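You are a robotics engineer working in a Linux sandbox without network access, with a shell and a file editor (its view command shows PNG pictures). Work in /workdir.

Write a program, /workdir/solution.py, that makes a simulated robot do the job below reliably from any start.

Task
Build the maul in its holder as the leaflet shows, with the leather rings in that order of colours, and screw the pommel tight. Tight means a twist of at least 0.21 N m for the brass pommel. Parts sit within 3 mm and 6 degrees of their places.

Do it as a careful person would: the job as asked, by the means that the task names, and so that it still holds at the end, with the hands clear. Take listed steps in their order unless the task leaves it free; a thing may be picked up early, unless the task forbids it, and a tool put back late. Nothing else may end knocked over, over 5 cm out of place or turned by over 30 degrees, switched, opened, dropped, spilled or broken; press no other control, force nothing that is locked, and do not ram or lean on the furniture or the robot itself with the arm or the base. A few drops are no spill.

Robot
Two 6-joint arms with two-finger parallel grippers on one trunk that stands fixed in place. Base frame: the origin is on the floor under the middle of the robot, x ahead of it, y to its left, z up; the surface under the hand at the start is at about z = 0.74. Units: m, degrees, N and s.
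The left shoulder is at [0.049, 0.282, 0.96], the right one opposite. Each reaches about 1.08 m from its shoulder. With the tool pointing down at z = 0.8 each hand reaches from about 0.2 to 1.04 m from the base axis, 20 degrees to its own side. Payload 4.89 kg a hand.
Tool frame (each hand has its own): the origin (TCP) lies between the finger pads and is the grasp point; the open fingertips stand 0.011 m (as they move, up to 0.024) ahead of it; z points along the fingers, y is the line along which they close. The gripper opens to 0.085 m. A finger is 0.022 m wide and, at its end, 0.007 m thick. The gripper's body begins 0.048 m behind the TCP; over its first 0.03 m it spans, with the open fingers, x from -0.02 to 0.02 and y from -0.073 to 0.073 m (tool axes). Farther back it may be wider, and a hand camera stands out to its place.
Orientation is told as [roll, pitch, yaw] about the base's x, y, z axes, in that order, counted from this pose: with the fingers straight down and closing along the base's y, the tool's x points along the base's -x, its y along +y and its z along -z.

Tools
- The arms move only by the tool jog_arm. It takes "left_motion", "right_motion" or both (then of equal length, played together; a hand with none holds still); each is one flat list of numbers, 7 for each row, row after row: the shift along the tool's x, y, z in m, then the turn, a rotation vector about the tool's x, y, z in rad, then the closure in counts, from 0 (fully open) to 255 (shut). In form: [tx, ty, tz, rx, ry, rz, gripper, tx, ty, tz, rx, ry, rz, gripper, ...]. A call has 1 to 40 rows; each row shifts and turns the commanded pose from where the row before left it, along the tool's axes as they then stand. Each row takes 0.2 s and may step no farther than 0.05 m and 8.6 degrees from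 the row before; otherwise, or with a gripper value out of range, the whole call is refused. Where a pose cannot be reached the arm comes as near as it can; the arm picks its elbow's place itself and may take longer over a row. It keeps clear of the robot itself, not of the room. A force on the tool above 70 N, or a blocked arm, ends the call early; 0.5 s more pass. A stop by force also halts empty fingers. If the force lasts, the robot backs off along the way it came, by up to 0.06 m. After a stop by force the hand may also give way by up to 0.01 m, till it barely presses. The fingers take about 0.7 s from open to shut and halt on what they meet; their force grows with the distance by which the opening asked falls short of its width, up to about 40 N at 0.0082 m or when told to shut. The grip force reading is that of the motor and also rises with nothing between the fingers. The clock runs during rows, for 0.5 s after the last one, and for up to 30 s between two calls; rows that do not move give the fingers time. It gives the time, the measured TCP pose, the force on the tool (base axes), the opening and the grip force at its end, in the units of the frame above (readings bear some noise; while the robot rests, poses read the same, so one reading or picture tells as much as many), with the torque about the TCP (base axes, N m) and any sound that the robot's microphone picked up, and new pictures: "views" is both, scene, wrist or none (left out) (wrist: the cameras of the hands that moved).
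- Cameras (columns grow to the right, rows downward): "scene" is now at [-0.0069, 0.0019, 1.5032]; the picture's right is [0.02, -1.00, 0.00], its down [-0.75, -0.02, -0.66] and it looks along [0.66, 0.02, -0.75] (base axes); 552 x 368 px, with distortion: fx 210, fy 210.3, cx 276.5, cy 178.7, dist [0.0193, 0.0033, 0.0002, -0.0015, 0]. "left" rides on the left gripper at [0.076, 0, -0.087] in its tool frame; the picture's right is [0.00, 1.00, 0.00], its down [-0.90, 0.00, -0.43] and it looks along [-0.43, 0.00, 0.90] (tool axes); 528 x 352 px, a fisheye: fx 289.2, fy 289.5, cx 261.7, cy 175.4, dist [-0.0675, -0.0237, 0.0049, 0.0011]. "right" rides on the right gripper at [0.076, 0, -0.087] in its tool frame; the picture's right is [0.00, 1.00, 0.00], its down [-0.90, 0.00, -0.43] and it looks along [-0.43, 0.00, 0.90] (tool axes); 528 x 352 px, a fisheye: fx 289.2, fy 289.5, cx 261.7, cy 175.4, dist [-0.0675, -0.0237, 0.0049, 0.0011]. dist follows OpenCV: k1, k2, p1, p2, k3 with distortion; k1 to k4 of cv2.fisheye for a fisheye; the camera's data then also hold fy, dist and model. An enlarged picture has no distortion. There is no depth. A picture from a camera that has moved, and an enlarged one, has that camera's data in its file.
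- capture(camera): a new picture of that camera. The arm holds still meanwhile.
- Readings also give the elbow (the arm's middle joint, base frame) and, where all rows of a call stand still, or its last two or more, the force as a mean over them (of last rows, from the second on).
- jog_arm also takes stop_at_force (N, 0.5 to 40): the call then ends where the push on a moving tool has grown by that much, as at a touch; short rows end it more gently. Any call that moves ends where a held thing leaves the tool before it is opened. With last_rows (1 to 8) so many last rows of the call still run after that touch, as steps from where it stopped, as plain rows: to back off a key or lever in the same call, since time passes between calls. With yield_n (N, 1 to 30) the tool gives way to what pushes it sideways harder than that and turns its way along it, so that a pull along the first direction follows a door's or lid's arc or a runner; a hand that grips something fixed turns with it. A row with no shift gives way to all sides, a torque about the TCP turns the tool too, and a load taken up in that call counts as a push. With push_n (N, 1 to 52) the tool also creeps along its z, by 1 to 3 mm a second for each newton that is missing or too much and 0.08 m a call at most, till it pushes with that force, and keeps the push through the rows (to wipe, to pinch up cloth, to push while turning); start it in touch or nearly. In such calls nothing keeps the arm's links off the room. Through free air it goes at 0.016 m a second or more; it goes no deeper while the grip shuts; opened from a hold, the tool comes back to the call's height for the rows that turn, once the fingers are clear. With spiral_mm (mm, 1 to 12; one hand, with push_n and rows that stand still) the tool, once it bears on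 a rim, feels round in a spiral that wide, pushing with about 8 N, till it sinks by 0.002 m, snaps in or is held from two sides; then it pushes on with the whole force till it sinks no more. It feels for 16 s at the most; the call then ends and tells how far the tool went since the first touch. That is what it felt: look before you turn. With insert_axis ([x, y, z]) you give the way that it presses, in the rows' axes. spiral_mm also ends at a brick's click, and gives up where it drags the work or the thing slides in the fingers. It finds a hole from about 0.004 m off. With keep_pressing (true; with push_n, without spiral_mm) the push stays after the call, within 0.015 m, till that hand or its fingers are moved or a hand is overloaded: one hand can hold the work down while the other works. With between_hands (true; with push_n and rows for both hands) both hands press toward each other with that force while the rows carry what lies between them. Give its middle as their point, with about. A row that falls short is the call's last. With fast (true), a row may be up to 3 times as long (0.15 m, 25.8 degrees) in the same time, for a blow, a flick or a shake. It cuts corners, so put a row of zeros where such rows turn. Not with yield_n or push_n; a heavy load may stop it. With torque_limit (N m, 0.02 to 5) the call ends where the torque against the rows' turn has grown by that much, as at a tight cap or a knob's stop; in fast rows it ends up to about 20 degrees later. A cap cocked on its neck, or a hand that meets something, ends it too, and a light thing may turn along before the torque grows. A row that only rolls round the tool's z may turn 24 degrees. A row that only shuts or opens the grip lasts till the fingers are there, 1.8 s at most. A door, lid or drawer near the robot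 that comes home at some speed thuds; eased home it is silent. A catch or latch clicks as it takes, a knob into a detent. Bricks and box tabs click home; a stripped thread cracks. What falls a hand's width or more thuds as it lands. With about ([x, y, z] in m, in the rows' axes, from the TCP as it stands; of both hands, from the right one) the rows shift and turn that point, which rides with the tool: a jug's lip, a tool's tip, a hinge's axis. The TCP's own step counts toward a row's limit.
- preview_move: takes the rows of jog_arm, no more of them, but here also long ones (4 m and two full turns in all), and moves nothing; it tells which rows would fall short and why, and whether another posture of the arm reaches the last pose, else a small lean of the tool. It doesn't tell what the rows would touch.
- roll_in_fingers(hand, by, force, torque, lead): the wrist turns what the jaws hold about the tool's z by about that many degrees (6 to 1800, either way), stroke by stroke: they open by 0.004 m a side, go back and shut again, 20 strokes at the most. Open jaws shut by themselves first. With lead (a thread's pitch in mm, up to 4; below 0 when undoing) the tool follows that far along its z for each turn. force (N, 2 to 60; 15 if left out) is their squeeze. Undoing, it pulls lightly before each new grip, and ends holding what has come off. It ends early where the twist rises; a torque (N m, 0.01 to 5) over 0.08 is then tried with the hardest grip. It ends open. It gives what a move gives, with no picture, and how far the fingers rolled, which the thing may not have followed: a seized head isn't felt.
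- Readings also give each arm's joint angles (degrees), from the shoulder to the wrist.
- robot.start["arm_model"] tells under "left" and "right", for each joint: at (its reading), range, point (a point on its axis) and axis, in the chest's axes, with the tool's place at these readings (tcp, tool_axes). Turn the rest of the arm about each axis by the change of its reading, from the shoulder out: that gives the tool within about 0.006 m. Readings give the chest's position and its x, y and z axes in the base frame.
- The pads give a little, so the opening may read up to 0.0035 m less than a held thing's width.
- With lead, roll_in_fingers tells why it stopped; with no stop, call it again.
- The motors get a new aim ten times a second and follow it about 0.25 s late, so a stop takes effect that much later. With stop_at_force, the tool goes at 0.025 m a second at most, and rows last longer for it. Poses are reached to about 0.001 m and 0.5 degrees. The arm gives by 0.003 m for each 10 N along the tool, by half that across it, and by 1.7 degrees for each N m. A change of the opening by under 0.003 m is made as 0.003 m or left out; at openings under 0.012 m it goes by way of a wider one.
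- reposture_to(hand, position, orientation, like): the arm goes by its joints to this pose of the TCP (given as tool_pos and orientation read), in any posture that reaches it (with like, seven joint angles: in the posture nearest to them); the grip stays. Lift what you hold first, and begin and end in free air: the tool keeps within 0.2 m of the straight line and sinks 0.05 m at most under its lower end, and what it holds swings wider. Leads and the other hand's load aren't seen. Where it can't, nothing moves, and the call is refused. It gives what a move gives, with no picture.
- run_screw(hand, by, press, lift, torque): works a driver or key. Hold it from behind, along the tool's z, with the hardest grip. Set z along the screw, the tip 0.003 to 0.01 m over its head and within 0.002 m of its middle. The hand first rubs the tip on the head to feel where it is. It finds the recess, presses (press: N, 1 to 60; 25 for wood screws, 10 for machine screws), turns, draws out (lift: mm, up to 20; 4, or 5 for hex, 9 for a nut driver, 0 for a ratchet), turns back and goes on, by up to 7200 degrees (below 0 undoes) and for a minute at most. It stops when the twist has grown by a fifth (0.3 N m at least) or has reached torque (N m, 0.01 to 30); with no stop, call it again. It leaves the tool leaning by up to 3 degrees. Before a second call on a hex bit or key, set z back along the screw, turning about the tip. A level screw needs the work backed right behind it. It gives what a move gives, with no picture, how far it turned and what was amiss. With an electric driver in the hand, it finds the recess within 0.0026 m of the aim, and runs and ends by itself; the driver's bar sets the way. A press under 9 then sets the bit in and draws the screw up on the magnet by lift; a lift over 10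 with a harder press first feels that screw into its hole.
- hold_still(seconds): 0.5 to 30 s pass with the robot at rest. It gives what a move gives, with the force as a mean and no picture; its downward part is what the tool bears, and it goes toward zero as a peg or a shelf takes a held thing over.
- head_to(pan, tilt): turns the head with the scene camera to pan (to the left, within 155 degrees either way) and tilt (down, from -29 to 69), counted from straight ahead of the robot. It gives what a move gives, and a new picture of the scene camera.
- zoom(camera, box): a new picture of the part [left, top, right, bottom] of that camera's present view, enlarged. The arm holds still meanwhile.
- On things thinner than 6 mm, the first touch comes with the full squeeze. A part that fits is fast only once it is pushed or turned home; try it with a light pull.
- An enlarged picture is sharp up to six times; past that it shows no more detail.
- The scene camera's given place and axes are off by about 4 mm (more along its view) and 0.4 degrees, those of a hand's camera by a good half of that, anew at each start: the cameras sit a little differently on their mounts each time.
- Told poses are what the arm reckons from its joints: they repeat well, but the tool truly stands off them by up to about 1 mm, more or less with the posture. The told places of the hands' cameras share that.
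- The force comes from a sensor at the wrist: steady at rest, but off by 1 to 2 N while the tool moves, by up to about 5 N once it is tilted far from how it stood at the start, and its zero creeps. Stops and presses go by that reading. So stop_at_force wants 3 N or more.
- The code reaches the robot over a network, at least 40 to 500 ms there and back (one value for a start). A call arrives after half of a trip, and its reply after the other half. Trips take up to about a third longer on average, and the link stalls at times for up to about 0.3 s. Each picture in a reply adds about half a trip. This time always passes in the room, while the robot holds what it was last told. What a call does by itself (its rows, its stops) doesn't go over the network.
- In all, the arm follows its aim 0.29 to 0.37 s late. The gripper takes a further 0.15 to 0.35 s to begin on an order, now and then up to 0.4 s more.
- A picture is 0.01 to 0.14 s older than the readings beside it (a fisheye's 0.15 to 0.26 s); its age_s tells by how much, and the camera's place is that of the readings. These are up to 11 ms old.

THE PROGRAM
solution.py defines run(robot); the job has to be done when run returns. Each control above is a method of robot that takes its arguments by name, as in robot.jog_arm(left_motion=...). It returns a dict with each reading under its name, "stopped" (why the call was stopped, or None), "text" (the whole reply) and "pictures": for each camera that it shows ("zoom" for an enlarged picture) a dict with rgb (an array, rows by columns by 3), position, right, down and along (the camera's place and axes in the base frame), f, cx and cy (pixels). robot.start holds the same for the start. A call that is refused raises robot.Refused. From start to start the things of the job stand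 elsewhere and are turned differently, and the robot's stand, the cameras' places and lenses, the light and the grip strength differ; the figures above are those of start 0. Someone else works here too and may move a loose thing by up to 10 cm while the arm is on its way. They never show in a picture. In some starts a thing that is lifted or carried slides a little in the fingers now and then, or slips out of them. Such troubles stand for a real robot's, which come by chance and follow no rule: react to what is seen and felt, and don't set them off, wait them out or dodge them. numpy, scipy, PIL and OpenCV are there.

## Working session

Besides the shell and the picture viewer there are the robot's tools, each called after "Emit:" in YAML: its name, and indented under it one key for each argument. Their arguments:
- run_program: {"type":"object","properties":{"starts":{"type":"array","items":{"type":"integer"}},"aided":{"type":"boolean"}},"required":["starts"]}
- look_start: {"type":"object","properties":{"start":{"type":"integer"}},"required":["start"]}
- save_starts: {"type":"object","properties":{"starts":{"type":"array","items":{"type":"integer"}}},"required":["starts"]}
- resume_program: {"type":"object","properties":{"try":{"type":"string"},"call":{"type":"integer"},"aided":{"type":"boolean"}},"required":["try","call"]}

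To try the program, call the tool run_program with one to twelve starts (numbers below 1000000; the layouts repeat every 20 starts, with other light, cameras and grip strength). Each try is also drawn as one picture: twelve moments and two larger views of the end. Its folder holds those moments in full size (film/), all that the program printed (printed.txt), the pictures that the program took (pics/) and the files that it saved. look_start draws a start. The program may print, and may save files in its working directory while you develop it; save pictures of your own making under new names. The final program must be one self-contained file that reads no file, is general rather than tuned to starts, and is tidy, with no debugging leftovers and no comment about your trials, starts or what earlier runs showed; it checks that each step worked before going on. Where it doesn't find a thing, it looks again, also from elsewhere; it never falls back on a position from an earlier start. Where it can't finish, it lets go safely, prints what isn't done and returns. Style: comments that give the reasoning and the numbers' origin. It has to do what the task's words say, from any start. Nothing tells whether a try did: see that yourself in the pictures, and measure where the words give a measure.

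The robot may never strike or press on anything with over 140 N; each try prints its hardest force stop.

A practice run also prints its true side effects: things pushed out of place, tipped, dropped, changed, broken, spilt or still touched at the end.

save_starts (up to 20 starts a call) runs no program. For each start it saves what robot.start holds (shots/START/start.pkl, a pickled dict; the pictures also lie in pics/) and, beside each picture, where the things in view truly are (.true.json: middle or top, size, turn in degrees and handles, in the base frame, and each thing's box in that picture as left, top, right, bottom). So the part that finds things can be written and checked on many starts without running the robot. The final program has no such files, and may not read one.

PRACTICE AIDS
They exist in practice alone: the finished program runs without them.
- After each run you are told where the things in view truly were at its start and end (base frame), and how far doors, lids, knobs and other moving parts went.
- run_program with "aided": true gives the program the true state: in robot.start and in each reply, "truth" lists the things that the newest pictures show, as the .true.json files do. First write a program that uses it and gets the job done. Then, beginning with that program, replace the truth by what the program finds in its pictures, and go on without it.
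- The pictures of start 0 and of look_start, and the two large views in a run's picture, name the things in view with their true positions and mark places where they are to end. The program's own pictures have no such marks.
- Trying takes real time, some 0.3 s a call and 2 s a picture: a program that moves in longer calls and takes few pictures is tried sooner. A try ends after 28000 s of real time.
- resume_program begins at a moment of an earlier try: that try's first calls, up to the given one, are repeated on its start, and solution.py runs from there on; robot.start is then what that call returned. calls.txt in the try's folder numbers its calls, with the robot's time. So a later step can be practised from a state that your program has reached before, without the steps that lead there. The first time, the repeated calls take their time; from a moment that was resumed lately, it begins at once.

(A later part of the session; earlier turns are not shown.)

```bash
cd /workdir && cat src/c_vision.py src/d_arm.py
```

```text
# ---- Measuring in pictures ----------------------------------------------------------------------
class View:
    """A picture with its camera; `axes` holds right, down and along as rows."""

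    def __init__(self, picture):
        self.rgb, self.position = picture["rgb"], np.array(picture["position"], float)
        u, _, v = np.linalg.svd([picture["right"], picture["down"], picture["along"]])
        self.axes = u @ v
        self.focal = np.array([picture["f"], picture.get("fy", picture["f"])])
        self.centre = np.array([picture["cx"], picture["cy"]])
        self.size = np.array(self.rgb.shape[1::-1])
        self.fisheye, self.dist = picture.get("model") == "fisheye", picture.get("dist")
        # Scaled by the bright parts, so that one threshold for edges suits any light.
        self.image = self.rgb.astype(np.float32) / np.float32(np.percentile(self.rgb, 85) + 10)

    def project(self, points):
        q = (points - self.position) @ self.axes.T
        flat = q[..., :2] / np.maximum(q[..., 2:], 1e-3)
        if self.dist is not None:
            r = np.linalg.norm(flat, axis=-1, keepdims=True) + 1e-9
            t = np.arctan(r) if self.fisheye else r
            flat = flat * t * (1 + self.dist[0] * t ** 2 + self.dist[1] * t ** 4) / r
        return self.centre + self.focal * flat

    def shows(self, pixels, margin=3):
        return np.all((pixels >= margin) & (pixels <= self.size - 1 - margin), axis=-1)

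    def pixel_size(self, point):
        return float((point - self.position) @ self.axes[2] / self.focal[0])

    def across(self, point):
        """The level direction that lies across the line of sight to a point."""
        return unit(np.cross(Z, point - self.position))

    def colours(self):
        """The picture in the terms of COLOUR; most of what lies round the middle is bare table."""
        smooth = cv2.GaussianBlur(self.rgb.astype(np.float32), (0, 0), 1.0) + 4
        pixels = smooth[::4, ::4].reshape(-1, 3)
        light = pixels.sum(1)
        white = np.median(pixels[light >= np.percentile(light, 35)], axis=0)
        return np.log(smooth / white) @ np.float32([[1 / 3, 1, 0], [1 / 3, -1, 1], [1 / 3, 0, -1]])

    def cover(self, solids, margin=0):
        """Mask of the pixels that these convex solids (each a set of points) take up."""
        mask = np.zeros(self.rgb.shape[:2], np.uint8)
        for solid in solids:
            hull = cv2.convexHull(np.clip(self.project(solid), -1e4, 1e4).round().astype(np.int32))
            cv2.fillConvexPoly(mask, hull, 1)
            if margin:
                cv2.polylines(mask, [hull], True, 1, 2 * margin)
        return mask > 0


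def sample(image, pixels):
    """The image's values at these pixels; they are folded into rows, as OpenCV limits a map's sides."""
    count = pixels.size // 2
    folded = np.resize(pixels.astype(np.float32), (count // 1024 + 1, 1024, 2))
    values = cv2.remap(image, folded, None, cv2.INTER_LINEAR, borderMode=cv2.BORDER_REPLICATE)
    return values.reshape(-1, *image.shape[2:])[:count].reshape(pixels.shape[:-1] + image.shape[2:])


def edge_points(view, shape, place, axes, hidden):
    """Points on the shape's visible edges, in its own axes, and the edges' normals in the picture."""
    lines = []
    if shape.body is not None:
        hull = cv2.convexHull(view.project(place + shape.body @ axes.T).astype(np.float32), returnPoints=False)
        lines.append(shape.body[np.append(hull, hull[0])])
    eye = (view.position - place) @ axes[:, 2]
    for line in shape.lines:       # an end face shows only from beyond that end
        if shape.body is None or (eye - line[0, 2]) * np.sign(line[0, 2] - shape.body[:, 2].mean()) > 0.005:
            lines.append(line)
    drawn = [view.project(place + line @ axes.T) for line in lines]
    lengths = [np.append(0, np.cumsum(np.linalg.norm(np.diff(d, axis=0), axis=1))) for d in drawn]
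    spacing = sum(length[-1] for length in lengths) / 200
    points, normals = [], []
    for line, pixels, length in zip(lines, drawn, lengths):
        at = np.arange(spacing / 2, length[-1], spacing)
        piece = np.searchsorted(length, at) - 1
        points.append(np.stack([np.interp(at, length, line[:, k]) for k in range(3)], 1))
        normals.append(unit(pixels[piece + 1] - pixels[piece])[:, ::-1] * [1, -1])
    points, normals = np.vstack(points), np.vstack(normals)
    pixels = view.project(place + points @ axes.T)
    keep = view.shows(pixels)
    if shape.cut:
        keep &= points[:, 2] > shape.body[:, 2].min() + 0.0005
    solids = list(hidden) + ([] if shape.hollow is None else [place + shape.hollow @ axes.T])
    column, row = pixels[keep].round().astype(int).T
    keep[keep] = ~view.cover(solids, 2)[row, column]
    return points[keep], normals[keep]


def nearest_edges(smooth, pixels, normals, reach):
    """For each pixel the clearest step in colour along its normal: how far off, and how clear (0 to 1)."""
    offsets = np.arange(-reach - 1.5, reach + 1.6, 0.5)
    beside = normals[:, None, None, ::-1] * [1, -1] * np.arange(-2, 3)[:, None]
    profile = sample(smooth, pixels[:, None, None] + normals[:, None, None] * offsets[:, None, None] + beside).mean(2)
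    slope = np.linalg.norm(profile[:, 3:] - profile[:, :-3], axis=2) / 1.5
    offsets = offsets[2:-2][:slope.shape[1] - 2] + 0.25
    before, here, after = slope[:, :-2], slope[:, 1:-1], slope[:, 2:]
    peaks = (here > before) & (here >= after)
    best = np.argmax(peaks * here * np.exp(-(offsets / reach) ** 2), 1)
    before, here, after, found = (a[np.arange(len(best)), best] for a in (before, here, after, peaks))
    between = 0.25 * (before - after) / np.minimum(before - 2 * here + after, -1e-9)
    # Grain gives slopes up to about 0.01 a pixel; a real edge has 0.04 or more.
    return offsets[best] + found * between, found * np.clip((here - 0.008) / 0.03, 0, 1)


@dataclass
class Fit:
    place: np.ndarray
    axes: np.ndarray
    support: float       # the share of the shape's visible edges that the picture bears out


def locate(view, shape, place, axes, shifts, turns=(), hidden=()):
    """Fit a shape to the edges in a picture, beginning at a guessed place and attitude.

    `shifts` and `turns` list (direction, how far the guess may be off). The first two shifts and
    the first turn are searched on a grid; then all are refined by robust least squares.
    """
    reach = np.array([r for _, r in [*shifts, *turns]], float)
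    shift_axes = np.array([a for a, _ in shifts])
    turn_axes = np.array([a for a, _ in turns]).reshape(-1, 3)

    def posed(x):
        x = x * reach
        return place + x[:len(shifts)] @ shift_axes, turn(x[len(shifts):] @ turn_axes, 1) @ axes

    def drawn(x, points):
        p, a = posed(x)
        return view.project(p + points @ a.T)

    pixel = view.pixel_size(place)
    step = max(1.5, reach[:2].max() / pixel / 22)
    blurred = cv2.GaussianBlur(view.image, (0, 0), 0.7 * step)
    slopes = [cv2.Sobel(blurred, cv2.CV_32F, *d) * np.float32(step / 8) for d in ((1, 0), (0, 1))]
    ticks = [np.linspace(-1, 1, 2 * int(np.ceil(r / pixel / step)) + 1) for r in reach[:2]]
    grid = np.array(list(itertools.product(*ticks)))
    sweep = 0
    if turns:
        lever = np.linalg.norm(np.vstack([shape.body] if shape.body is not None else shape.lines), axis=1).mean()
        sweep = min(8, int(np.radians(reach[len(shifts)]) * lever / pixel / step / 2))
    x, best = np.zeros(len(reach)), -1.0
    for share in np.arange(-sweep, sweep + 1) / max(sweep, 1):
        trial = np.zeros(len(reach))
        trial[len(shifts):len(shifts) + 1] = share
        p, a = posed(trial)
        points, normals = (v[::2] for v in edge_points(view, shape, p, a, hidden))
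        if len(points) < 8:
            continue
        pixels = view.project(p + ((grid * reach[:2]) @ shift_axes[:2])[:, None] + points @ a.T)
        along = sum(sample(s, pixels) * n[:, None] for s, n in zip(slopes, normals.T))
        # The square root lets many faint edges count for more than a few strong ones of other things.
        score = (np.sqrt(np.minimum(np.linalg.norm(along, axis=2), 0.25)) * view.shows(pixels)).mean(1)
        if score.max() > best:
            best, trial[:2] = score.max(), grid[score.argmax()]
            x = trial
    smooth = cv2.GaussianBlur(view.image, (0, 0), 0.9)
    for search in (2 * step + 2, step + 2, 3, 2.5):
        points, normals = edge_points(view, shape, *posed(x), hidden)
        if len(points) < 16:
            return Fit(place, axes, 0.0)
        pixels = drawn(x, points)
        offsets, clear = nearest_edges(smooth, pixels, normals, np.ceil(search))

        def misfit(x):
            return np.sum((drawn(x, points) - pixels) * normals, 1) - offsets

        x = least_squares(lambda x: np.append(clear * misfit(x), 2 * x), x, loss="soft_l1",
                          f_scale=max(0.5, search / 8), max_nfev=20).x
    close = np.abs(misfit(x)) < max(1.2, 0.00025 / pixel)
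    return Fit(*posed(x), float(np.mean(close * (clear > 0.2))))


# ---- An arm with its hand and camera --------------------------------------------------------------
class Link:
    """The line to the robot; it keeps the newest readings."""

    def __init__(self, robot):
        self.robot, self.readings = robot, dict(robot.start)

    def call(self, tool, **arguments):
        try:
            reply = getattr(self.robot, tool)(**arguments)
        except self.robot.Refused as refusal:
            raise Trouble(f"{tool} was refused: {refusal}") from None
        self.readings.update(reply)
        return reply

    def zoom(self, name, camera, points, least):
        """An enlarged picture round the points; `least` is the width in pixels of the sharpest one."""
        pixels = camera.project(np.asarray(points))
        half = np.minimum(np.maximum(np.ptp(pixels, axis=0), least) / 2, camera.size / 2)
        middle = np.clip((pixels.min(0) + pixels.max(0)) / 2, half, camera.size - half)
        box = [int(round(v)) for v in (*(middle - half), *(middle + half))]
        return View(self.call("zoom", camera=name, box=box)["pictures"]["zoom"])


def stations(poses, step):
    """Poses along straight lines, no farther apart than `step` and 8 degrees (a row may turn 8.6)."""
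    for a, b in zip(poses, poses[1:]):
        n = max(1, int(np.ceil(max(np.linalg.norm((b - a)[:3]) / step, np.linalg.norm((b - a)[3:]) / 8))))
        yield from (a + (b - a) * k / n for k in range(1, n + 1))


class Arm:
    def __init__(self, link, name):
        self.link, self.name, self.side = link, name, 1 if name == "left" else -1
        self.closure, self.aim, self.aim_axes = 0, self.position, self.axes
        self.load = None                          # the part in the fingers, in the tool's axes
        self.camera = View(link.readings["pictures"][name])
        self.mount = (self.camera.position - self.position) @ self.axes, self.camera.axes @ self.axes
        self.camera_error = np.zeros(3)           # in the camera's own axes
        model = link.readings["arm_model"][name]
        chest, chest_axes = np.array(link.readings["chest position"]), np.array(link.readings["chest axes"])
        self.real = [k for k, axis in enumerate(model["axis"]) if any(axis)]    # one entry is a blank
        self.rest, self.limits = (np.array(model[key])[self.real] for key in ("at", "range"))
        self.pivots = chest + np.array(model["point"])[self.real] @ chest_axes
        self.hinges = unit(np.array(model["axis"])[self.real] @ chest_axes)
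        self.rest_tool, self.rest_yaw = (self.position, self.axes), self.reading("orientation")[2]

    def reading(self, key):
        return np.array(self.link.readings[f"{self.name}_{key}"], float)

    @property
    def position(self):
        return self.reading("tool_pos")

    @property
    def axes(self):
        roll, pitch, yaw = self.reading("orientation")
        return tool_axes(yaw, -pitch, roll)

    @property
    def pose(self):
        _, pitch, yaw = self.reading("orientation")
        return np.array([*self.position, yaw + 360 * round((self.wound(self.joints) - yaw) / 360), -pitch])

    def wound(self, joints):
        """Roughly the hand's yaw, counted on past half a turn, so that the joints unwind the right way."""
        return self.rest_yaw + (joints - self.rest) @ self.hinges[:, 2]

    def is_at(self, pose):
        return np.all(np.abs(self.pose - pose) < [0.005, 0.005, 0.005, 1, 1])

    @property
    def wrist(self):
        """The last joint's angle, counted about the tool's z; the two arms count it opposite ways."""
        return self.joints[5] * np.sign(self.hinges[5] @ self.rest_tool[1][:, 2])

    @property
    def opening(self):
        return float(self.reading("grip_width"))

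    @property
    def twist(self):
        """The torque with which the hand turns about its z."""
        return float(-self.reading("ft_torque") @ self.axes[:, 2])

    @property
    def joints(self):
        return self.reading("joint angles")[self.real]

    @property
    def carried(self):
        return Part(self.load.kind, self.position + self.axes @ self.load.place, self.axes @ self.load.axes)

    def note_load(self, part):
        self.load = Part(part.kind, (part.place - self.position) @ self.axes, self.axes.T @ part.axes)

    def holds(self):
        """Whether the fingers still stand as far apart as their load is wide (the pads give by 3.5 mm)."""
        return self.load is not None and -0.0045 < self.opening - grip_width(self.load.kind) < 0.002

    def pose_for(self, place, yaw):
        """The pose that holds the load upright at a place."""
        up = self.load.axes[:, 2]
        tilt = np.degrees(np.arctan2(-up[0], -up[2]))
        return np.array([*(place - tool_axes(yaw, tilt) @ self.load.place), yaw, tilt])

    def free_length(self):
        """How far the rod may stand up through the load before it meets the gripper's body or the box on it."""
        lengths = np.arange(0, 0.25, 0.001)
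        x, _, z = (self.load.place + lengths[:, None] * self.load.axes[:, 2]).T
        meets = (z < -0.045) & (x > -0.028) | (z < -0.081) & (x > -0.06)
        return lengths[np.argmax(meets)] if meets.any() else np.inf

    def chain(self, joints):
        """The joints' pivots and axes and the tool's place and axes, for these joint angles."""
        steps = Rotation.from_rotvec(np.radians(joints - self.rest)[:, None] * self.hinges).as_matrix()
        turned, moved, pivots, hinges = np.eye(3), np.zeros(3), [], []
        for pivot, hinge, step in zip(self.pivots, self.hinges, steps):
            pivots.append(turned @ pivot + moved)
            hinges.append(turned @ hinge)
            turned, moved = turned @ step, moved + turned @ (pivot - step @ pivot)
        return np.array(pivots), np.array(hinges), turned @ self.rest_tool[0] + moved, turned @ self.rest_tool[1]

    def solve(self, pose, joints):
        """Joint angles for a pose, by Newton steps from the given ones; None if it is out of easy reach."""
        goal, behind = tool_axes(*pose[3:]), pose[3] - self.wound(joints)
        if abs(behind) > 60:
            joints = joints + np.eye(6)[5] * behind * self.hinges[5, 2]
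        for _ in range(25):
            pivots, hinges, position, axes = self.chain(joints)
            error = np.append(pose[:3] - position, Rotation.from_matrix(goal @ axes.T).as_rotvec())
            if np.abs(error).max() < 5e-4:
                # Keep off the stops, a stretched elbow and a straight wrist: the arm loses its way there.
                inside = np.all((joints > self.limits[:, 0] + 6) & (joints < self.limits[:, 1] - 6))
                return joints if inside and joints[2] > 14 and 20 < joints[4] < 160 else None
            jacobian = np.hstack([np.cross(hinges, position - pivots), hinges]).T
            step = np.degrees(np.linalg.solve(jacobian.T @ jacobian + 1e-5 * np.eye(6), jacobian.T @ error))
            joints = joints + step * min(1, 25 / np.abs(step).max())
        return None

    def spheres(self, joints, opening):
        """Middles and radii of spheres that enclose the forearm, the hand and its load."""
        pivots, _, position, axes = self.chain(joints)
        tip, half = fingertip(opening), opening / 2
        finger = [(0.005, half + 0.003, tip - 0.006, 0.007), (-0.005, half + 0.003, tip - 0.006, 0.007),
                  (0, half + 0.006, tip - 0.02, 0.012), (0, half + 0.013, tip - 0.045, 0.018), (0, 0.046, -0.068, 0.026)]
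        hand = np.array([*finger, *[(x, -y, z, r) for x, y, z, r in finger],
                         (0, 0, -0.07, 0.025), (0, 0, -0.115, 0.04), (0, 0, -0.165, 0.042),    # body
                         (-0.038, 0, -0.101, 0.026), (0.08, 0, -0.099, 0.026),                  # box, camera
                         (0, 0, -0.242, 0.062)])                                                # wrist
        if self.load:
            width, height = SIZE[self.load.kind]
            hand = np.vstack([hand, *[[*(self.load.place + self.load.axes[:, 2] * z), width / 2 if z < 0.07 else 0.01]
                                      for z in np.arange(min(width, height) / 2, height, 0.03)]])
        links = np.vstack([np.linspace(pivots[4], pivots[3], 3), np.linspace(pivots[3], pivots[2], 6)[1:]])
        return np.vstack([position + hand[:, :3] @ axes.T, links]), np.append(hand[:, 3], [0.06] * len(links))

    def distance(self, spheres):
        """How far spheres keep from this arm, less 10 mm for the error of the two arms' models."""
        middles, radii = self.spheres(self.joints, self.opening)
        return np.min(np.linalg.norm(spheres[0][:, None] - middles, axis=2) - spheres[1][:, None] - radii) - 0.01

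    def jog(self, rows, opening=None, **options):
        """Play rows of shifts and turns, after bringing the fingers to an opening if one is given.

        A still row at the end lets the arm come to rest for a picture. Gives the reason of a stop.
        """
        if opening is not None:
            self.closure = int(np.clip(round(255 * (1 - opening / 0.085)), 0, 255))
            rows = [np.zeros(6), np.zeros(6), *rows]
        rows = [[*row, self.closure] for row in [*rows, np.zeros(6)]]
        for first in range(0, len(rows), 40):
            motion = [float(v) for row in rows[first:first + 40] for v in row]
            reply = self.link.call("jog_arm", **{f"{self.name}_motion": motion}, **options)
            if reply["stopped"]:
                break
        # Rows count from the commanded pose, which is not told. It is tracked and drawn part of the
        # way towards the readings, which scatter round it by 0.3 mm and 0.2 degrees from move to
        # move; after the arm has been stopped or turned aside it is set to them.
        off = self.position - self.aim
        self.aim = self.aim + off * (1.0 if reply["stopped"] or np.linalg.norm(off) > 0.0015 else 0.4)
        off = Rotation.from_matrix(self.aim_axes.T @ self.axes).as_rotvec(degrees=True)
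        self.aim_axes = self.aim_axes @ turn(off, 1.0 if np.linalg.norm(off) > 0.7 else 0.25)
        return reply["stopped"]

    def follow(self, poses, opening=None):
        """Move through the poses along straight lines, and make sure that the last was reached."""
        rows = []
        for pose in stations([self.pose, *poses], 0.03 if self.load else 0.04):
            axes = tool_axes(*pose[3:])
            rows.append([*(pose[:3] - self.aim) @ self.aim_axes,
                         *Rotation.from_matrix(self.aim_axes.T @ axes).as_rotvec()])
            self.aim, self.aim_axes = pose[:3], axes
        stopped = self.jog(rows, opening)
        if stopped or np.linalg.norm(self.position - poses[-1][:3]) > 0.005:
            raise Trouble(f"the {self.name} arm fell short: {stopped or 'out of reach'}")

    def feel(self, legs, force=5.0):
        """Move straight from goal to goal, each (place, length of a row), until something is touched.

        The arm stops 0.3 s late, so rows of about 1 mm are used where a touch is to be expected.
        """
        rows = []
        for goal, step in legs:
            way, self.aim = goal - self.aim, goal
            n = max(1, int(np.ceil(np.linalg.norm(way) / step)))
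            rows += [[*way @ self.aim_axes / n, 0, 0, 0]] * n
        return self.jog(rows, stop_at_force=force)

    def roll(self, degrees, pitch=0.0, **options):
        """Turn about the tool's z, following a thread of this pitch (mm); such a row may turn 24 degrees."""
        n, sink = int(abs(degrees) / 23) + 1, pitch / 1000 * degrees / 360
        self.aim, self.aim_axes = self.aim + self.aim_axes[:, 2] * sink, self.aim_axes @ turn(Z, degrees)
        return self.jog([[0, 0, sink / n, 0, 0, np.radians(degrees / n)]] * n, **options)

    def look(self, points):
        """An enlarged picture of these points by the hand's camera, with its place corrected."""
        self.camera.position = self.position + self.axes @ self.mount[0]
        self.camera.axes = self.mount[1] @ self.axes.T
        view = self.link.zoom(self.name, self.camera, points, 88)      # 528 / 6: sharp up to six times
        view.position = view.position + self.camera_error @ view.axes
        return view

    def fingers(self):
        """The two fingers, pads and links, as solids that hide things in a picture."""
        width, tip = self.opening, fingertip(self.opening)
        solids = []
        for side in (1, -1):
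            inner = side * width / 2
            solids += [block((-0.012, 0.012), (inner, inner + side * 0.008), (tip + 0.001, tip - 0.04)),
                       block((-0.009, 0.009), (inner, inner + side * 0.015), (tip - 0.005, tip - 0.04)),
                       block((-0.018, 0.018), (inner, inner + side * 0.035), (tip - 0.036, -0.09))]
        return [self.position + solid @ self.axes.T for solid in solids]

    def calibrate(self):
        """Find the camera's true place from where it sees the finger pads, until two openings agree on it."""
        agreed = False
        for width in (0.03, 0.055, 0.04, 0.065, 0.02, 0.045):      # a narrow one first: it is fitted more surely
            self.jog([], width)
            corners = block((-0.02, 0.02), (-width / 2 - 0.014, width / 2 + 0.014), (-0.012, 0.03))
            view = self.look(self.position + corners @ self.axes.T)
            sight, level = unit(self.position + self.axes[:, 2] * 0.015 - view.position), self.axes[:, 1]
            fit = max((locate(view, pad_edges(self.opening), self.position + sight * depth, self.axes,
                              [(level, 0.008), (np.cross(sight, level), 0.008), (sight, 0.008)], [(sight, 0.3)])
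                       for depth in (0, -0.005, 0.005)), key=lambda fit: fit.support)
            if fit.support > 0.75:
                error = view.axes @ (self.position - fit.place)
                if agreed and np.linalg.norm(error) < 0.0012:
                    self.camera_error = self.camera_error + error / 2
                    return
                self.camera_error, agreed = self.camera_error + error, True
        print(f"The {self.name} camera did not make out its fingers well; its measures may be a little off.")
```

```bash
cd /workdir && cat src/e_survey.py src/f_plan.py
```

```text
# ---- Finding the parts and what stands round them -------------------------------------------------
def likeness(colours, kind):
    """1 for the kind's own colour, 0 for others. Brightness counts less, as it depends on the shade."""
    return np.exp(-np.sum(((colours - np.float32(COLOUR[kind])) / np.float32([0.7, 0.25, 0.28])) ** 2, -1))


def top_face(kind):
    """Points on the face that looks up, halfway between its bore and its rim."""
    width, height = {"rod": (0.026, FOOT_HEIGHT), "holder": (0.057, SOCKET_DEPTH), "pommel": (0.018, 0.02)}.get(
        kind) or (0.66 * SIZE[kind][0], SIZE[kind][1])
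    return circle(width, height, 12)[1:]


def fitted(view, part, reach, hidden=()):
    """The part as the picture shows it. One on end keeps its level; any other may lean on something."""
    sight, close = unit(part.middle - view.position), view.pixel_size(part.middle) < 0.0004
    if part.on_end:
        turns, depth = [(Z, 30)] * (part.kind in ("rod", "holder")), [(sight, 0.004)] * close
    else:
        turns, depth = [(Z, 15), (unit(np.cross(Z, part.axes[:, 2])), 15), (heading(yaw_of(part.axes[:, 2])), 10)], [(sight, 0.015)]
    fit = locate(view, SHAPE[part.kind], part.place, part.axes, [(X, reach), (Y, reach), *depth], turns, hidden)
    seen = Part(part.kind, fit.place, fit.axes, fit.support).settled()
    # From close by, the apparent size tells the distance to about 3 mm. Needing more speaks against the fit.
    farther = (seen.lowest - part.lowest if part.on_end else min(0.0, seen.lowest - TABLE)) / sight[2]
    seen.place, seen.support = seen.place - sight * farther, seen.support - 50 * max(0.0, abs(farther) - 0.003)
    if part.kind == "rod":       # the foot alone is much like the ferrule; the shaft tells them apart
        shaft = locate(view, SHAFT, seen.place, seen.axes, [(X, 0.003), (Y, 0.003)], turns[:2] * (not part.on_end), hidden)
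        seen.axes, seen.support = shaft.axes, (seen.support + shaft.support) / 2
    if part.kind == "head":      # a fifth of its outline is lost against the equally pale table
        seen.support = min(1.0, seen.support / 0.8)
    return seen


def ways_to_lie(part):
    """Attitudes in which a part may have come to rest here, close enough together for a fit to reach any other."""
    leans = {"rod": [0, 92], "pommel": [0, 18, 54, 90, 126, 162, 180]}.get(part.kind, [0, 18, 42, 66, 90])
    return [replace(part, axes=turn(Z, yaw) @ turn(Y, lean)).resting(part.middle, TABLE + 0.004 * bool(lean % 180))
            for lean in leans for yaw in (range(0, 360, 30) if lean % 180 else [0])]


def peaks(score, least):
    """Flat indices of a map's eight highest peaks above a level; they lie at least five cells apart."""
    found = np.flatnonzero((score == ndimage.maximum_filter(score, 9)) & (score > least))
    return found[np.argsort(-score.ravel()[found])][:8]


def sightings(view, kinds, area):
    """Upright parts of these kinds within an area (x from, to, y from, to): by colour, then by outline."""
    colours, found = view.colours(), []
    xs, ys = np.arange(*area[:2], 0.003), np.arange(*area[2:], 0.003)
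    for kind in kinds:
        level = TABLE + PLATE_HEIGHT * (kind == "holder")
        grid, face = block(xs, ys, [level]), top_face(kind)
        middle = face.mean(0)
        alike = likeness(colours, kind)
        score = sample(alike, view.project(grid[:, None] + face)).mean(1)
        if kind == "head":       # as pale as the table, so it is told by its dark bore
            bright = sample(colours[..., 0].copy(), view.project(grid[:, None] + np.vstack([middle, face[::3]])))
            score *= np.clip(bright[:, 1:].min(1) - bright[:, 0], 0, 1)
        else:                    # the colour must end at the rim
            score -= 0.7 * sample(alike, view.project(grid[:, None] + middle + 2.2 * (face - middle))).mean(1)
        score = (score * view.shows(view.project(grid + middle))).reshape(len(xs), len(ys))
        found += [fitted(view, Part(kind, grid[peak], np.eye(3)), 0.007) for peak in peaks(score, 0.25)]
    # A whole part bears out 0.8 or more; most drawings and other kits' things stay under 0.65.
    return [part for part in found if part.support > 0.65]


def novelties(view, before, known, area):
    """Spots on the table with edges that an earlier picture lacks, the known things aside; the clearest first."""
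    def edges(image):
        smooth = cv2.GaussianBlur(image, (0, 0), 0.8)
        return np.linalg.norm(np.dstack([cv2.Sobel(smooth, cv2.CV_32F, *d) / 8 for d in ((1, 0), (0, 1))]), axis=2)

    # The margins allow for grain, and the root for pale parts on the pale table.
    new = np.sqrt(np.maximum(edges(view.image) - 1.3 * ndimage.maximum_filter(edges(before.image), 3) - 0.004, 0))
    new[view.cover([solid for thing in known for solid in thing.solids(0.004)], 2)] = 0
    xs, ys = np.arange(*area[:2], 0.005), np.arange(*area[2:], 0.005)
    grid = block(xs, ys, [TABLE + 0.018])
    score = ndimage.gaussian_filter(sample(new, view.project(grid)).reshape(len(xs), len(ys)), 3)
    return grid[peaks(score, 0.3 * score.max())]


def best_sightings(seen, wanted):
    """The clearest sightings, no more of a kind than are wanted and only one to a place."""
    wanted, parts = list(wanted), []
    for part in sorted(seen, key=lambda part: (part.kind != "rod", -part.support)):     # its foot passes for a ferrule
        if part.kind in wanted and all(span(part.place, other.place) > 0.025 for other in parts):
            wanted.remove(part.kind)
            parts.append(part)
    return parts


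def clutter(view, known):
    """Mask of what is neither bare table nor one of the known things.

    A leaflet is as pale as the table but is covered in print, so marks that lie near
    each other are merged; thin lines that are left over, like the table's edge, are no obstacle.
    """
    colours, grey = view.colours(), np.log(view.rgb.astype(np.float32).mean(2) + 20)
    fine = cv2.GaussianBlur(grey, (0, 0), 1.6) - cv2.GaussianBlur(grey, (0, 0), 0.6)
    lines = fine > 3.8 * np.median(np.abs(fine))         # darker than their sides by more than the grain
    marks = lines | (np.hypot(colours[..., 1], colours[..., 2]) > 0.22) | (colours[..., 0] < -1.2)
    marks &= ~view.cover([solid for thing in known for solid in thing.solids(0.003)], 2)
    pixel = view.pixel_size(np.array([0.75, 0, TABLE]))

    def oval(width, height):
        return cv2.getStructuringElement(cv2.MORPH_ELLIPSE, (int(width / pixel) | 1, int(height / pixel) | 1))

    merged = ndimage.binary_fill_holes(cv2.morphologyEx(marks.astype(np.uint8), cv2.MORPH_CLOSE, oval(0.08, 0.025)))
    return cv2.morphologyEx(merged.astype(np.uint8), cv2.MORPH_OPEN, oval(0.018, 0.018))


CELL, MAP_CORNER, MAP_CELLS = 0.008, np.array([0.28, -0.64, TABLE]), (105, 161, 55)


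def room_map(view, mask):
    """For each cell over the bench, the distance to anything that may stand there.

    One picture gives no depth, but what stands on the table reaches no higher than its patch in
    the picture does, and nothing on this bench is taller than a leaflet (0.27 m).
    """
    cells = MAP_CORNER + CELL * np.moveaxis(np.indices(MAP_CELLS), 0, -1)
    covered = sample(mask.astype(np.float32), view.project(cells)) > 0.5
    taken = np.logical_and.accumulate(covered, axis=2) & (cells[..., 2] < TABLE + 0.27)
    return (ndimage.distance_transform_edt(~taken) - ndimage.distance_transform_edt(taken)) * CELL


# ---- Planning: which hand takes a part, and how it gets there ---------------------------------------
# Upright, the gripper's body meets the rod's tip 68 mm above the part. From this tilt on the rod
# passes beside the whole hand, so that the part can be led right down.
LEAN = 36.0
QUARTER = 45.0          # from this tilt one way to the same the other way, a lying part is stood up
HOVER = 0.085           # a part is measured from this far above its grip, clear of the tallest loose one
LIFT = 0.04             # parts are carried this low where there is room, so that a slip does no harm
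SURE = 0.72             # a sighting with more support than this is a part, and not a guess


def spread(kind):
    """The opening with which the fingers come down round a part."""
    return grip_width(kind) + (0.03 if kind == "rod" else 0.014)


def grip_pose(part, yaw, tilt):
    """The pose for gripping a part, with the pads as far down it as they can go without touching the table."""
    axes, tip = tool_axes(yaw, tilt), fingertip(grip_width(part.kind))
    if not part.upright:
        # Tilted, a pad's corner hangs 8 mm lower than its end, so the pads go only just past the middle.
        middle = part.place + part.axes[:, 2] * 0.06 if part.kind == "rod" else part.middle     # where it balances
        past = 0.008 if part.kind in ("rod", "head") else 0.003 if tilt else 0.005
        return np.array([*(middle + axes[:, 2] * (past - tip)), yaw, tilt])
    low = {"rod": ROD_LENGTH - 0.06, "head": 0.03, "pommel": 0.004}.get(part.kind, 0.002)
    corner = np.array([0.011 * (tilt > 0), 0, tip])
    # A tilted pad covers most of the part's height where the part's axis passes just ahead of its lowest corner.
    ahead = 0.0 if not tilt else 0.002 if tilt >= LEAN else 0.004
    return np.array([*(part.place + Z * low - heading(yaw) * ahead - axes @ corner), yaw, tilt])


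def grip_yaws(part):
    """A part on end can be gripped from any side; any other only where the pads close across its level diameter."""
    if part.on_end:
        return np.arange(-120.0, 121.0, 15.0)
    return yaw_of(part.axes[:, 2]) + np.arange(-360, 361, 180)


def righting(part, yaw, tilt):
    """The change of the hand's tilt that stands a fallen part up, or at least lays it on its side; else 0."""
    lean = np.degrees(np.arctan2(part.axes[:, 2] @ heading(yaw), part.axes[2, 2]))
    ends = (0, 90, -90, 270, -270) if part.kind in ONE_WAY_UP else (0, 180, -180)
    return next((lean - end for end in ends if abs(tilt + lean - end) < QUARTER + 6), 0.0)


def station_yaw(arm):
    """At the holder each hand comes from its own side, so that the two cameras look at right angles."""
    return -45.0 * arm.side


def park_pose(arm):
    """High and to the side, where the head camera sees past the arm."""
    return np.array([0.52, 0.44 * arm.side, 1.12, 0.0, 0.0])


class Bench:
    """What is known to stand on the bench."""

    def __init__(self):
        self.holder, self.loose, self.built, self.room = None, [], [], None

    def seat(self, step):
        """Where the underside of the part of this step belongs."""
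        below = FOOT_HEIGHT * (step > 0) + sum(SIZE[kind][1] for kind in ORDER[1:step])
        return self.holder.place + Z * below

    def clearance(self, spheres, but=None):
        """Distance of spheres from the known things, and from the room that unknown things may take up."""
        middles, radii = spheres
        known = min(np.min(thing.distance(middles) - radii)
                    for thing in [self.holder, *self.built, *self.loose] if thing is not but)
        unknown = ndimage.map_coordinates(self.room, ((middles - MAP_CORNER) / CELL).T, order=1, cval=1.0)
        return np.array([known, np.min(unknown - radii)])

    def ease(self, arm, pose, opening, but=None):
        """How much room a hand has to come down to a pose, up to what it needs; -inf if it cannot."""
        joints = arm.solve(pose, arm.joints)
        if joints is None or arm.solve(raised(pose, HOVER), joints) is None:
            return -np.inf
        known, unknown = self.clearance(arm.spheres(joints, opening), but)
        # The map of unknown things errs on the safe side, so it weighs less than the known ones.
        return 3 * min(known, 0.012) + min(unknown, 0.015) if unknown > -0.035 else -np.inf

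    def grips(self, arms, kind, tilts, tried):
        """Ways to grip a loose part of this kind, the best first: (arm, part, pose).

        `tilts` maps each tilt to what it is worth, in terms of ease. Grips like those `tried` rank lower.
        """
        ways = []
        for part, arm in itertools.product([part for part in self.loose if part.kind == kind], arms):
            merit = 0.1 * part.upright + min(part.support, SURE) - 0.01 * abs(part.place[1] - 0.3 * arm.side)
            for yaw, tilt in itertools.product(grip_yaws(part), tilts if part.upright else (0.0, -QUARTER, QUARTER)):
                worth = tilts[tilt] if part.upright else 0.02 * (abs(righting(part, yaw, tilt)) > 8) - abs(tilt) / 9000
                pose = grip_pose(part, yaw, tilt)
                again = sum(span(pose, old) < 0.02 and np.abs(pose - old)[3:].max() < 20 for old in tried)
                score = self.ease(arm, pose, spread(kind), part) - abs(yaw - station_yaw(arm)) / 30000
                if score > -np.inf:
                    ways.append((score + merit + worth - 0.008 * again, arm, part, pose))
        return [way[1:] for way in sorted(ways, key=lambda way: -way[0])]

    def free_poses(self, arm, tilt):
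        """Poses for setting the load down at this tilt, with room to grip it again; the best first."""
        ways = []
        for spot, yaw in itertools.product(block(np.arange(0.36, 0.75, 0.06), np.arange(-0.3, 0.31, 0.06), [0]),
                                           np.arange(-120.0, 121.0, 30.0)):
            axes = tool_axes(yaw, tilt)
            part = Part(arm.load.kind, np.zeros(3), axes @ arm.load.axes).resting(spot)
            pose = np.array([*(part.place - axes @ arm.load.place), yaw, tilt])
            ease = min(self.ease(arm, at, spread(part.kind) + 0.02) for at in (pose, grip_pose(part, yaw, -QUARTER)))
            ways.append((ease - 0.01 * span(spot, arm.position) - abs(yaw - arm.pose[3]) / 60000, pose))
        return [pose for score, pose in sorted(ways, key=lambda way: -way[0]) if score > 0]

    def route(self, arm, goal, other, opening):
        """Poses that lead to the goal, straight or round the holder at some height; None if no way is free."""
        start, goal = tuple(arm.pose), tuple(goal)

        def clearance(joints):
            spheres = arm.spheres(joints, opening)
            return np.minimum(self.clearance(spheres), [other.distance(spheres) if other else 1.0, 1.0])

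        last = arm.solve(np.array(goal), arm.joints)
        if last is None or clearance(last)[0] < -0.005:
            return None
        # Nowhere may the hand come much nearer to things than it has to at its ends.
        least = np.min([clearance(arm.joints), clearance(last), [0.01, 0.0]], axis=0) - [0.003, 0.01]

        @functools.cache
        def toll(a, b):
            """What a leg costs, as a length, for passing within 25 mm of things."""
            joints, total = arm.joints, 0.0
            for pose in stations(np.array([a, b]), 0.02) if a != b else ():
                joints = arm.solve(pose, joints)
                if joints is None or np.any((free := clearance(joints)) < least):
                    return np.inf
                total += np.maximum(0.025 - free, 0) @ [6, 2]
            return total

        def length(route):
            """With a load, a stretch counts for more the higher it is carried."""
            way = np.array(route)
            steps, height = np.diff(way[:, :3], axis=0), (way[1:, 2] + way[:-1, 2]) / 2 - TABLE
            return np.sum(np.linalg.norm(steps, axis=1) + 10 * bool(arm.load) * height * np.hypot(*steps.T[:2]))

        corners = [start, goal] + [self.holder.place + heading(a) * r for r in (0.12, 0.22) for a in range(0, 360, 45)]
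        routes = [(start, goal)] + [
            (start, (*start[:2], low, *start[3:]), (*corner[:2], low, *goal[3:]), (*corner[:2], high, *goal[3:]),
             (*goal[:2], high, *goal[3:]), goal)
            for corner in corners for low in (start[2], *np.arange(0.84, 1.15, 0.05))
            for high in np.arange(goal[2], 1.16, 0.05)]
        best, lowest = None, np.inf
        for rank, route in enumerate(sorted(routes, key=length)):
            cost = length(route)
            if cost >= lowest or best and rank > 120:
                break
            for a, b in zip(route, route[1:]):
                cost += toll(a, b) if cost < lowest else 0
            if cost < lowest:
                best, lowest = route, cost
        return best and [np.array(b) for a, b in zip(best, best[1:]) if a != b or b is goal]
```

```bash
cd /workdir && sed -n 1,270p src/g_job.py
```

```text
# ---- The job ----------------------------------------------------------------------------------------
AREA = (0.27, 0.96, -0.48, 0.48)      # the part of the bench that the hands can reach down to
ABOVE_TIP = 0.036                     # from here a hand's own camera sees the rod's tip past its load
POMMEL_DROP = 0.004                   # the pommel's thread begins this far up its bore
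TIGHT = 0.21                          # N m, as the task asks; the wrist's sensor is good to about 0.02
WRIST_END = 165.0                     # the last joint's stops are at 175 degrees


class Job:
    def __init__(self, robot):
        self.link = Link(robot)
        self.arms = [Arm(self.link, "left"), Arm(self.link, "right")]
        self.bench = Bench()
        self.head_camera, self.first_view = None, None
        self.drift = np.zeros(3)      # what the head camera's places are off by
        self.refuted = []             # sightings that a closer look did not bear out
        self.tried = []               # the grips tried in this step
        self.taken_from = None        # the pose in which the load can be put back; None once it must stay
        self.over_seat = False        # whether the part of this step has been over its seat

    @property
    def step(self):
        return len(self.bench.built)

    @property
    def tip(self):
        return self.bench.holder.place + Z * ROD_LENGTH

    def other(self, arm):
        return self.arms[arm is self.arms[0]]

    # -- Moving about
    def park(self, arm):
        goal = park_pose(arm)
        if not arm.is_at(goal):
            route = self.bench.room is not None and self.bench.route(arm, goal, self.other(arm), arm.opening)
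            # Without a map: straight up is always free, and 1.04 m is above the rod and the leaflets.
            arm.follow(route or [raised(arm.pose, max(0.0, 1.04 - arm.position[2])), goal])

    def travel(self, arm, goal, opening=None):
        width, other = opening or arm.opening, self.other(arm)
        route = self.bench.route(arm, goal, other, width)
        if route is None and other.load is None:
            self.park(other)
            route = self.bench.route(arm, goal, other, width)
        if route is None:
            raise Trouble(f"the {arm.name} arm has no free way")
        arm.follow(route, opening)

    def hover(self, arm, pose, height, opening=None):
        """Go to a height above a pose, with the other arm out of the way of coming down to it."""
        joints, other = arm.solve(pose, arm.joints), self.other(arm)
        if joints is None or other.distance(arm.spheres(joints, 0.085)) < 0.01:
            self.park(other)
        self.travel(arm, raised(pose, height), opening)

    def post(self, arm):
        """Where a hand stands to watch the rod from the side."""
        yaw = station_yaw(arm)
        return np.array([*(self.tip + Z * 0.03 - heading(yaw) * 0.12), yaw, LEAN])

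    def watch(self, arm):
        if not arm.is_at(self.post(arm)) or arm.opening < 0.06:
            self.travel(arm, self.post(arm), 0.075)

    # -- Finding things
    def head_view(self, points):
        view = self.link.zoom("scene", self.head_camera, points, 92)        # 552 / 6: sharp up to six times
        view.position = view.position + self.drift
        return view

    def scan(self, kinds):
        """Sightings by the head camera, in two enlarged halves of the bench."""
        seen = []
        for ys in ((AREA[2], 0.02), (-0.02, AREA[3])):
            view = self.head_view(block(AREA[:2], (ys[0] - 0.04, ys[1] + 0.04), (TABLE, TABLE + 0.07)))
            seen += sightings(view, kinds, (*AREA[:2], *ys))
        return seen

    def search(self, kinds):
        """Sightings by the hands' cameras from above, one quarter of the bench after another."""
        for x, arm in itertools.product((0.72, 0.46), self.arms):
            arm.follow([np.array([x - 0.04, 0.2 * arm.side, 1.1, 0, 0])], 0.085)
            area = (x - 0.2, x + 0.2, *sorted((-0.03 * arm.side, 0.42 * arm.side)))
            view = arm.look(block(area[:2], area[2:], [TABLE]))
            self.park(arm)
            yield sightings(view, kinds, area)

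    def find_holder(self):
        """Find the socket and measure it from close by. That also tells how far off the head camera is."""
        self.head_camera = View(self.link.call("head_to", pan=0, tilt=50)["pictures"]["scene"])
        from_head = self.scan({"holder"})
        for seen in itertools.chain([from_head], self.search({"holder"})):
            for guess, arm in itertools.product(best_sightings(seen, ["holder"] * 2), self.arms):
                arm.follow([np.array([*(guess.place + Z * 0.29), station_yaw(arm), 0])], 0.075)     # above all else
                holder = fitted(arm.look(guess.place + circle(SOCKET_WIDTH + 0.06, 0.005)), guess, 0.028)
                self.park(arm)
                if holder.support > SURE:
                    self.bench.holder, self.drift = holder, (holder.place - guess.place) * (seen is from_head)
                    return
        raise Trouble("the holder was not found")

    def survey(self):
        """Find the loose parts, and map whatever else stands on the bench."""
        bench, wanted = self.bench, ORDER[self.step:]
        fixed = [bench.holder, *bench.built]
        for arm in self.arms:
            self.park(arm)
        wide = self.head_view(np.vstack([block((0.28, 0.95), (-0.62, 0.62), [TABLE]), [0.95, 0, TABLE + 0.3]]))
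        seen = []
        for more in itertools.chain([self.scan(set(wanted))], self.search(set(wanted))):
            seen += [part for part in more if span(part.place, bench.holder.place) > SOCKET_WIDTH / 2]
            # What lies in the midst of other things is likely a drawing, or belongs to another kit.
            crowded = clutter(wide, seen + fixed)
            rated = [replace(part, support=part.support - 0.3 * max(sample(crowded, wide.project(part.place)), any(
                old.kind == part.kind and span(old.place, part.place) < 0.005 for old in self.refuted))) for part in seen]
            bench.loose = best_sightings(rated, wanted)
            sure = [part for part in bench.loose if part.support > SURE]
            if len(sure) == len(wanted):
                break
        if self.first_view and wanted[0] not in [part.kind for part in sure]:
            # The next part is not standing anywhere, so it has fallen over: look where the bench has
            # changed, and then where the maul hides the bench from the head camera.
            behind = bench.holder.place + np.outer((0.055, 0.09, 0.125), heading(yaw_of(self.tip - wide.position)))
            guess = Part(wanted[0], np.zeros(3), np.eye(3))
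            bench.loose += [replace(guess.resting(spot), support=SURE - 0.04 * (1 + rank)) for rank, spot in
                            enumerate([*novelties(wide, self.first_view, sure + bench.built, AREA), *behind])]
        self.first_view = self.first_view or wide
        bench.room = room_map(wide, clutter(wide, bench.loose + fixed))

    # -- Taking a part and putting it down
    def measure(self, arm, part, anyhow):
        """A loose part as the hand over it sees it; None if it is not there. `anyhow`: it may lie in any way."""
        kind, guessed = part.kind, part.support <= SURE
        width, height = SIZE[kind][0], part.cylinders()[0][2]
        size = 2 * ROD_LENGTH if kind == "rod" and (guessed or not part.upright) else width + 0.03 + 0.02 * guessed
        view = arm.look(part.middle + lathe((size, -height / 2), (size, height / 2)))
        reach = 0.02 if guessed else 0.012
        seen = fitted(view, part, reach, arm.fingers())
        if anyhow and (guessed or seen.support < 0.8):          # one that lies as expected has 0.8 or more
            best = max((fitted(view, way, reach, arm.fingers()) for way in ways_to_lie(part)),
                       key=lambda way: way.support)
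            seen = best if best.support > seen.support + 0.08 else seen
        colour = np.median(sample(view.colours(), view.project(seen.place + top_face(kind) @ seen.axes.T)), axis=0)
        if seen.support > 0.5 and (kind not in RINGS or max(RINGS, key=lambda ring: likeness(colour, ring)) == kind):
            return replace(seen, support=1.0)
        return None

    def choose_grip(self, kind):
        depth = self.tip[2] - self.bench.seat(self.step)[2]
        if kind == "pommel":
            tilts = {0.0: 0.0}                         # it is turned by the last joint
        elif kind == "rod":
            tilts = {0.0: 0.01, 18.0: 0.0}             # tilted any more, the camera loses sight of its foot
        else:                                          # upright, a low part would have to slide the last of the way
            tilts = {0.0: 0.0, LEAN: 0.09 if kind == "head" else 0.012 if depth > 0.064 else -0.005}
        for arm, part, pose in self.bench.grips(self.arms, kind, tilts, self.tried)[:20]:
            if self.bench.route(arm, raised(pose, HOVER), None, spread(kind)):
                self.tried.append(pose)
                return arm, part, pose
        raise Trouble(f"no {NAME[kind]} was found within reach")

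    def reach_round(self, arm, part, pose):
        """Bring the open fingers down round a part; gives it as it is seen there, or None after going up again."""
        goal = grip_pose(part, *pose[3:])[:3]
        stopped = arm.feel([(goal + Z * (HOVER - 0.015), 0.02), (goal + Z * 0.004, 0.04), (goal, 0.002)], 6.0)
        if arm.position[2] - goal[2] < 0.003:
            if stopped:                                # it was the table
                arm.follow([raised(arm.pose, 0.003)])
            seen = self.measure(arm, part, anyhow=False)        # someone may have moved it meanwhile
            if seen and span(seen.middle, part.middle) < 0.004:
                return seen
        arm.follow([raised(arm.pose, goal[2] + HOVER - arm.position[2])])
        return None

    def take(self, kind):
        """Grip a part of this kind, however it lies, and lift it; gives the arm that holds it."""
        loose = self.bench.loose
        for _ in range(10):
            arm, part, pose = self.choose_grip(kind)
            self.hover(arm, pose, HOVER, spread(kind))
            seen = self.measure(arm, part, anyhow=True)
            loose.remove(part)
            if seen is None:
                self.refuted.append(part)
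                if part.support > SURE:
                    raise Trouble(f"the {NAME[kind]} is no longer where it was seen")
                continue
            loose[:] = [other for other in loose if other.support > SURE or other.kind != kind]
            as_planned = seen.axes[:, 2] @ part.axes[:, 2] > PLUMB and span(seen.middle, part.middle) < 0.012
            between = as_planned and self.reach_round(arm, seen, pose)
            if between:
                arm.jog([], grip_width(kind) - 0.009)           # 8.2 mm short of the width gives the full force
                arm.note_load(between)
                self.taken_from = arm.pose
                if not arm.holds():
                    raise Trouble(f"the grip missed the {NAME[kind]}")
                arm.follow([raised(arm.pose, LIFT)])
                return arm
            loose.append(seen)
        raise Trouble(f"no hand got round the {NAME[kind]}")

    def let_go(self, arm, then=()):
        """Open the fingers and draw them straight up, until they are above what they held and the rod in it."""
        top = np.vstack(arm.carried.solids())[:, 2].max()
        if span(arm.position, self.tip) < 0.05:
            top = max(top, self.tip[2])
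        opening, arm.load = min(max(arm.opening + 0.004, spread(arm.load.kind)), 0.085), None
        arm.follow([raised(arm.pose, max(0.02, top + 0.045 - arm.position[2])), *then], opening)

    def set_down(self, arm, pose):
        """Lower the load until it is felt to rest on the table, and let go of it."""
        self.hover(arm, pose, LIFT)
        arm.feel([(pose[:3] - Z * 0.008, 0.0015)], 4.0)         # slowly all the way: it may have slid in the fingers
        self.bench.loose.append(arm.carried.settled().resting(arm.carried.middle))
        self.let_go(arm)

    def fetch(self, kind):
        """Take a part upright. One that has fallen over is first stood up again, a quarter turn at a time."""
        for _ in range(5):
            arm = self.take(kind)
            if arm.carried.upright:
                return arm
            # Where there was no room for a tilted grip, this only takes the part to a place that has it.
            poses = self.bench.free_poses(arm, arm.pose[4] + righting(arm.carried, *arm.pose[3:]))
            self.set_down(arm, next((pose for pose in poses[:20] if self.bench.route(
                arm, raised(pose, LIFT), None, arm.opening)), self.taken_from))
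        raise Trouble(f"the {NAME[kind]} could not be stood up")

    # -- The rod
    def set_rod(self, arm):
        holder = self.bench.holder
        # A hexagon fits every 60 degrees: take the turn that is nearest to the hand's usual one.
        twist = yaw_of((holder.axes @ arm.carried.axes.T)[:, 0]) + arm.pose[3]
        yaw = station_yaw(arm) + (twist - station_yaw(arm) + 30) % 60 - 30
        above = holder.place + Z * (SOCKET_DEPTH + 0.008)
        self.travel(arm, arm.pose_for(above + Z * 0.015, yaw))
        self.over_seat = True
        for _ in range(8):
            view = arm.look(holder.place + lathe((SOCKET_WIDTH + 0.012, 0), (SOCKET_WIDTH, 0.04)))
            rod = arm.carried
            foot = locate(view, SHAPE["rod"], rod.place, rod.axes,
                          [(view.across(rod.place), 0.006), (Z, 0.04), (heading(yaw), 0.012)], [(Z, 6)], arm.fingers())
            if not arm.holds() or foot.support < 0.55:
                raise Trouble("the rod's foot is not to be seen under the hand")
            # The shaft runs from the foot through the grip, which shows whether it has swung in the fingers.
            along = unit(rod.place + rod.axes[:, 2] * (ROD_LENGTH - 0.045) - foot.place)
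            rod = Part("rod", foot.place, turn(np.cross(foot.axes[:, 2], along), np.degrees(1)) @ foot.axes)
            arm.note_load(rod)
            if rod.place[2] < above[2] - 0.004:        # it has slid down in the fingers
                arm.follow([raised(arm.pose, above[2] - rod.place[2])])
                continue
            socket = locate(view, Shape(SHAPE["holder"].body), holder.place, holder.axes,
                            [(X, 0.004), (Y, 0.004)], hidden=rod.solids(0.002) + arm.fingers())
            if socket.support < 0.55:
                raise Trouble("the socket is not to be seen round the rod's foot")
            # The socket's 0.4 mm a side lets the foot turn by 2 degrees, and takes up a lean of one.
            miss = (yaw_of((holder.axes @ rod.axes.T)[:, 0]) + 30) % 60 - 30
            if span(rod.place, socket.place) > 0.003 or abs(miss) > 0.6 or np.hypot(*along[:2]) > np.radians(1):
                arm.follow([arm.pose_for(socket.place * [1, 1, 0] + above * Z, arm.pose[3] + miss)])
                continue
            floor = arm.position + socket.place - rod.place
            arm.feel([(floor + Z * (SOCKET_DEPTH + 0.003), 0.01), (floor - Z * 0.003, 0.0012)], 4.0)
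            if arm.position[2] - floor[2] < SOCKET_DEPTH / 2:
                return self.let_go(arm)
            arm.follow([raised(arm.pose, 0.01)])
        raise Trouble("the rod's foot would not go into the socket")

    # -- Parts on the rod
    def compare(self, arm):
```

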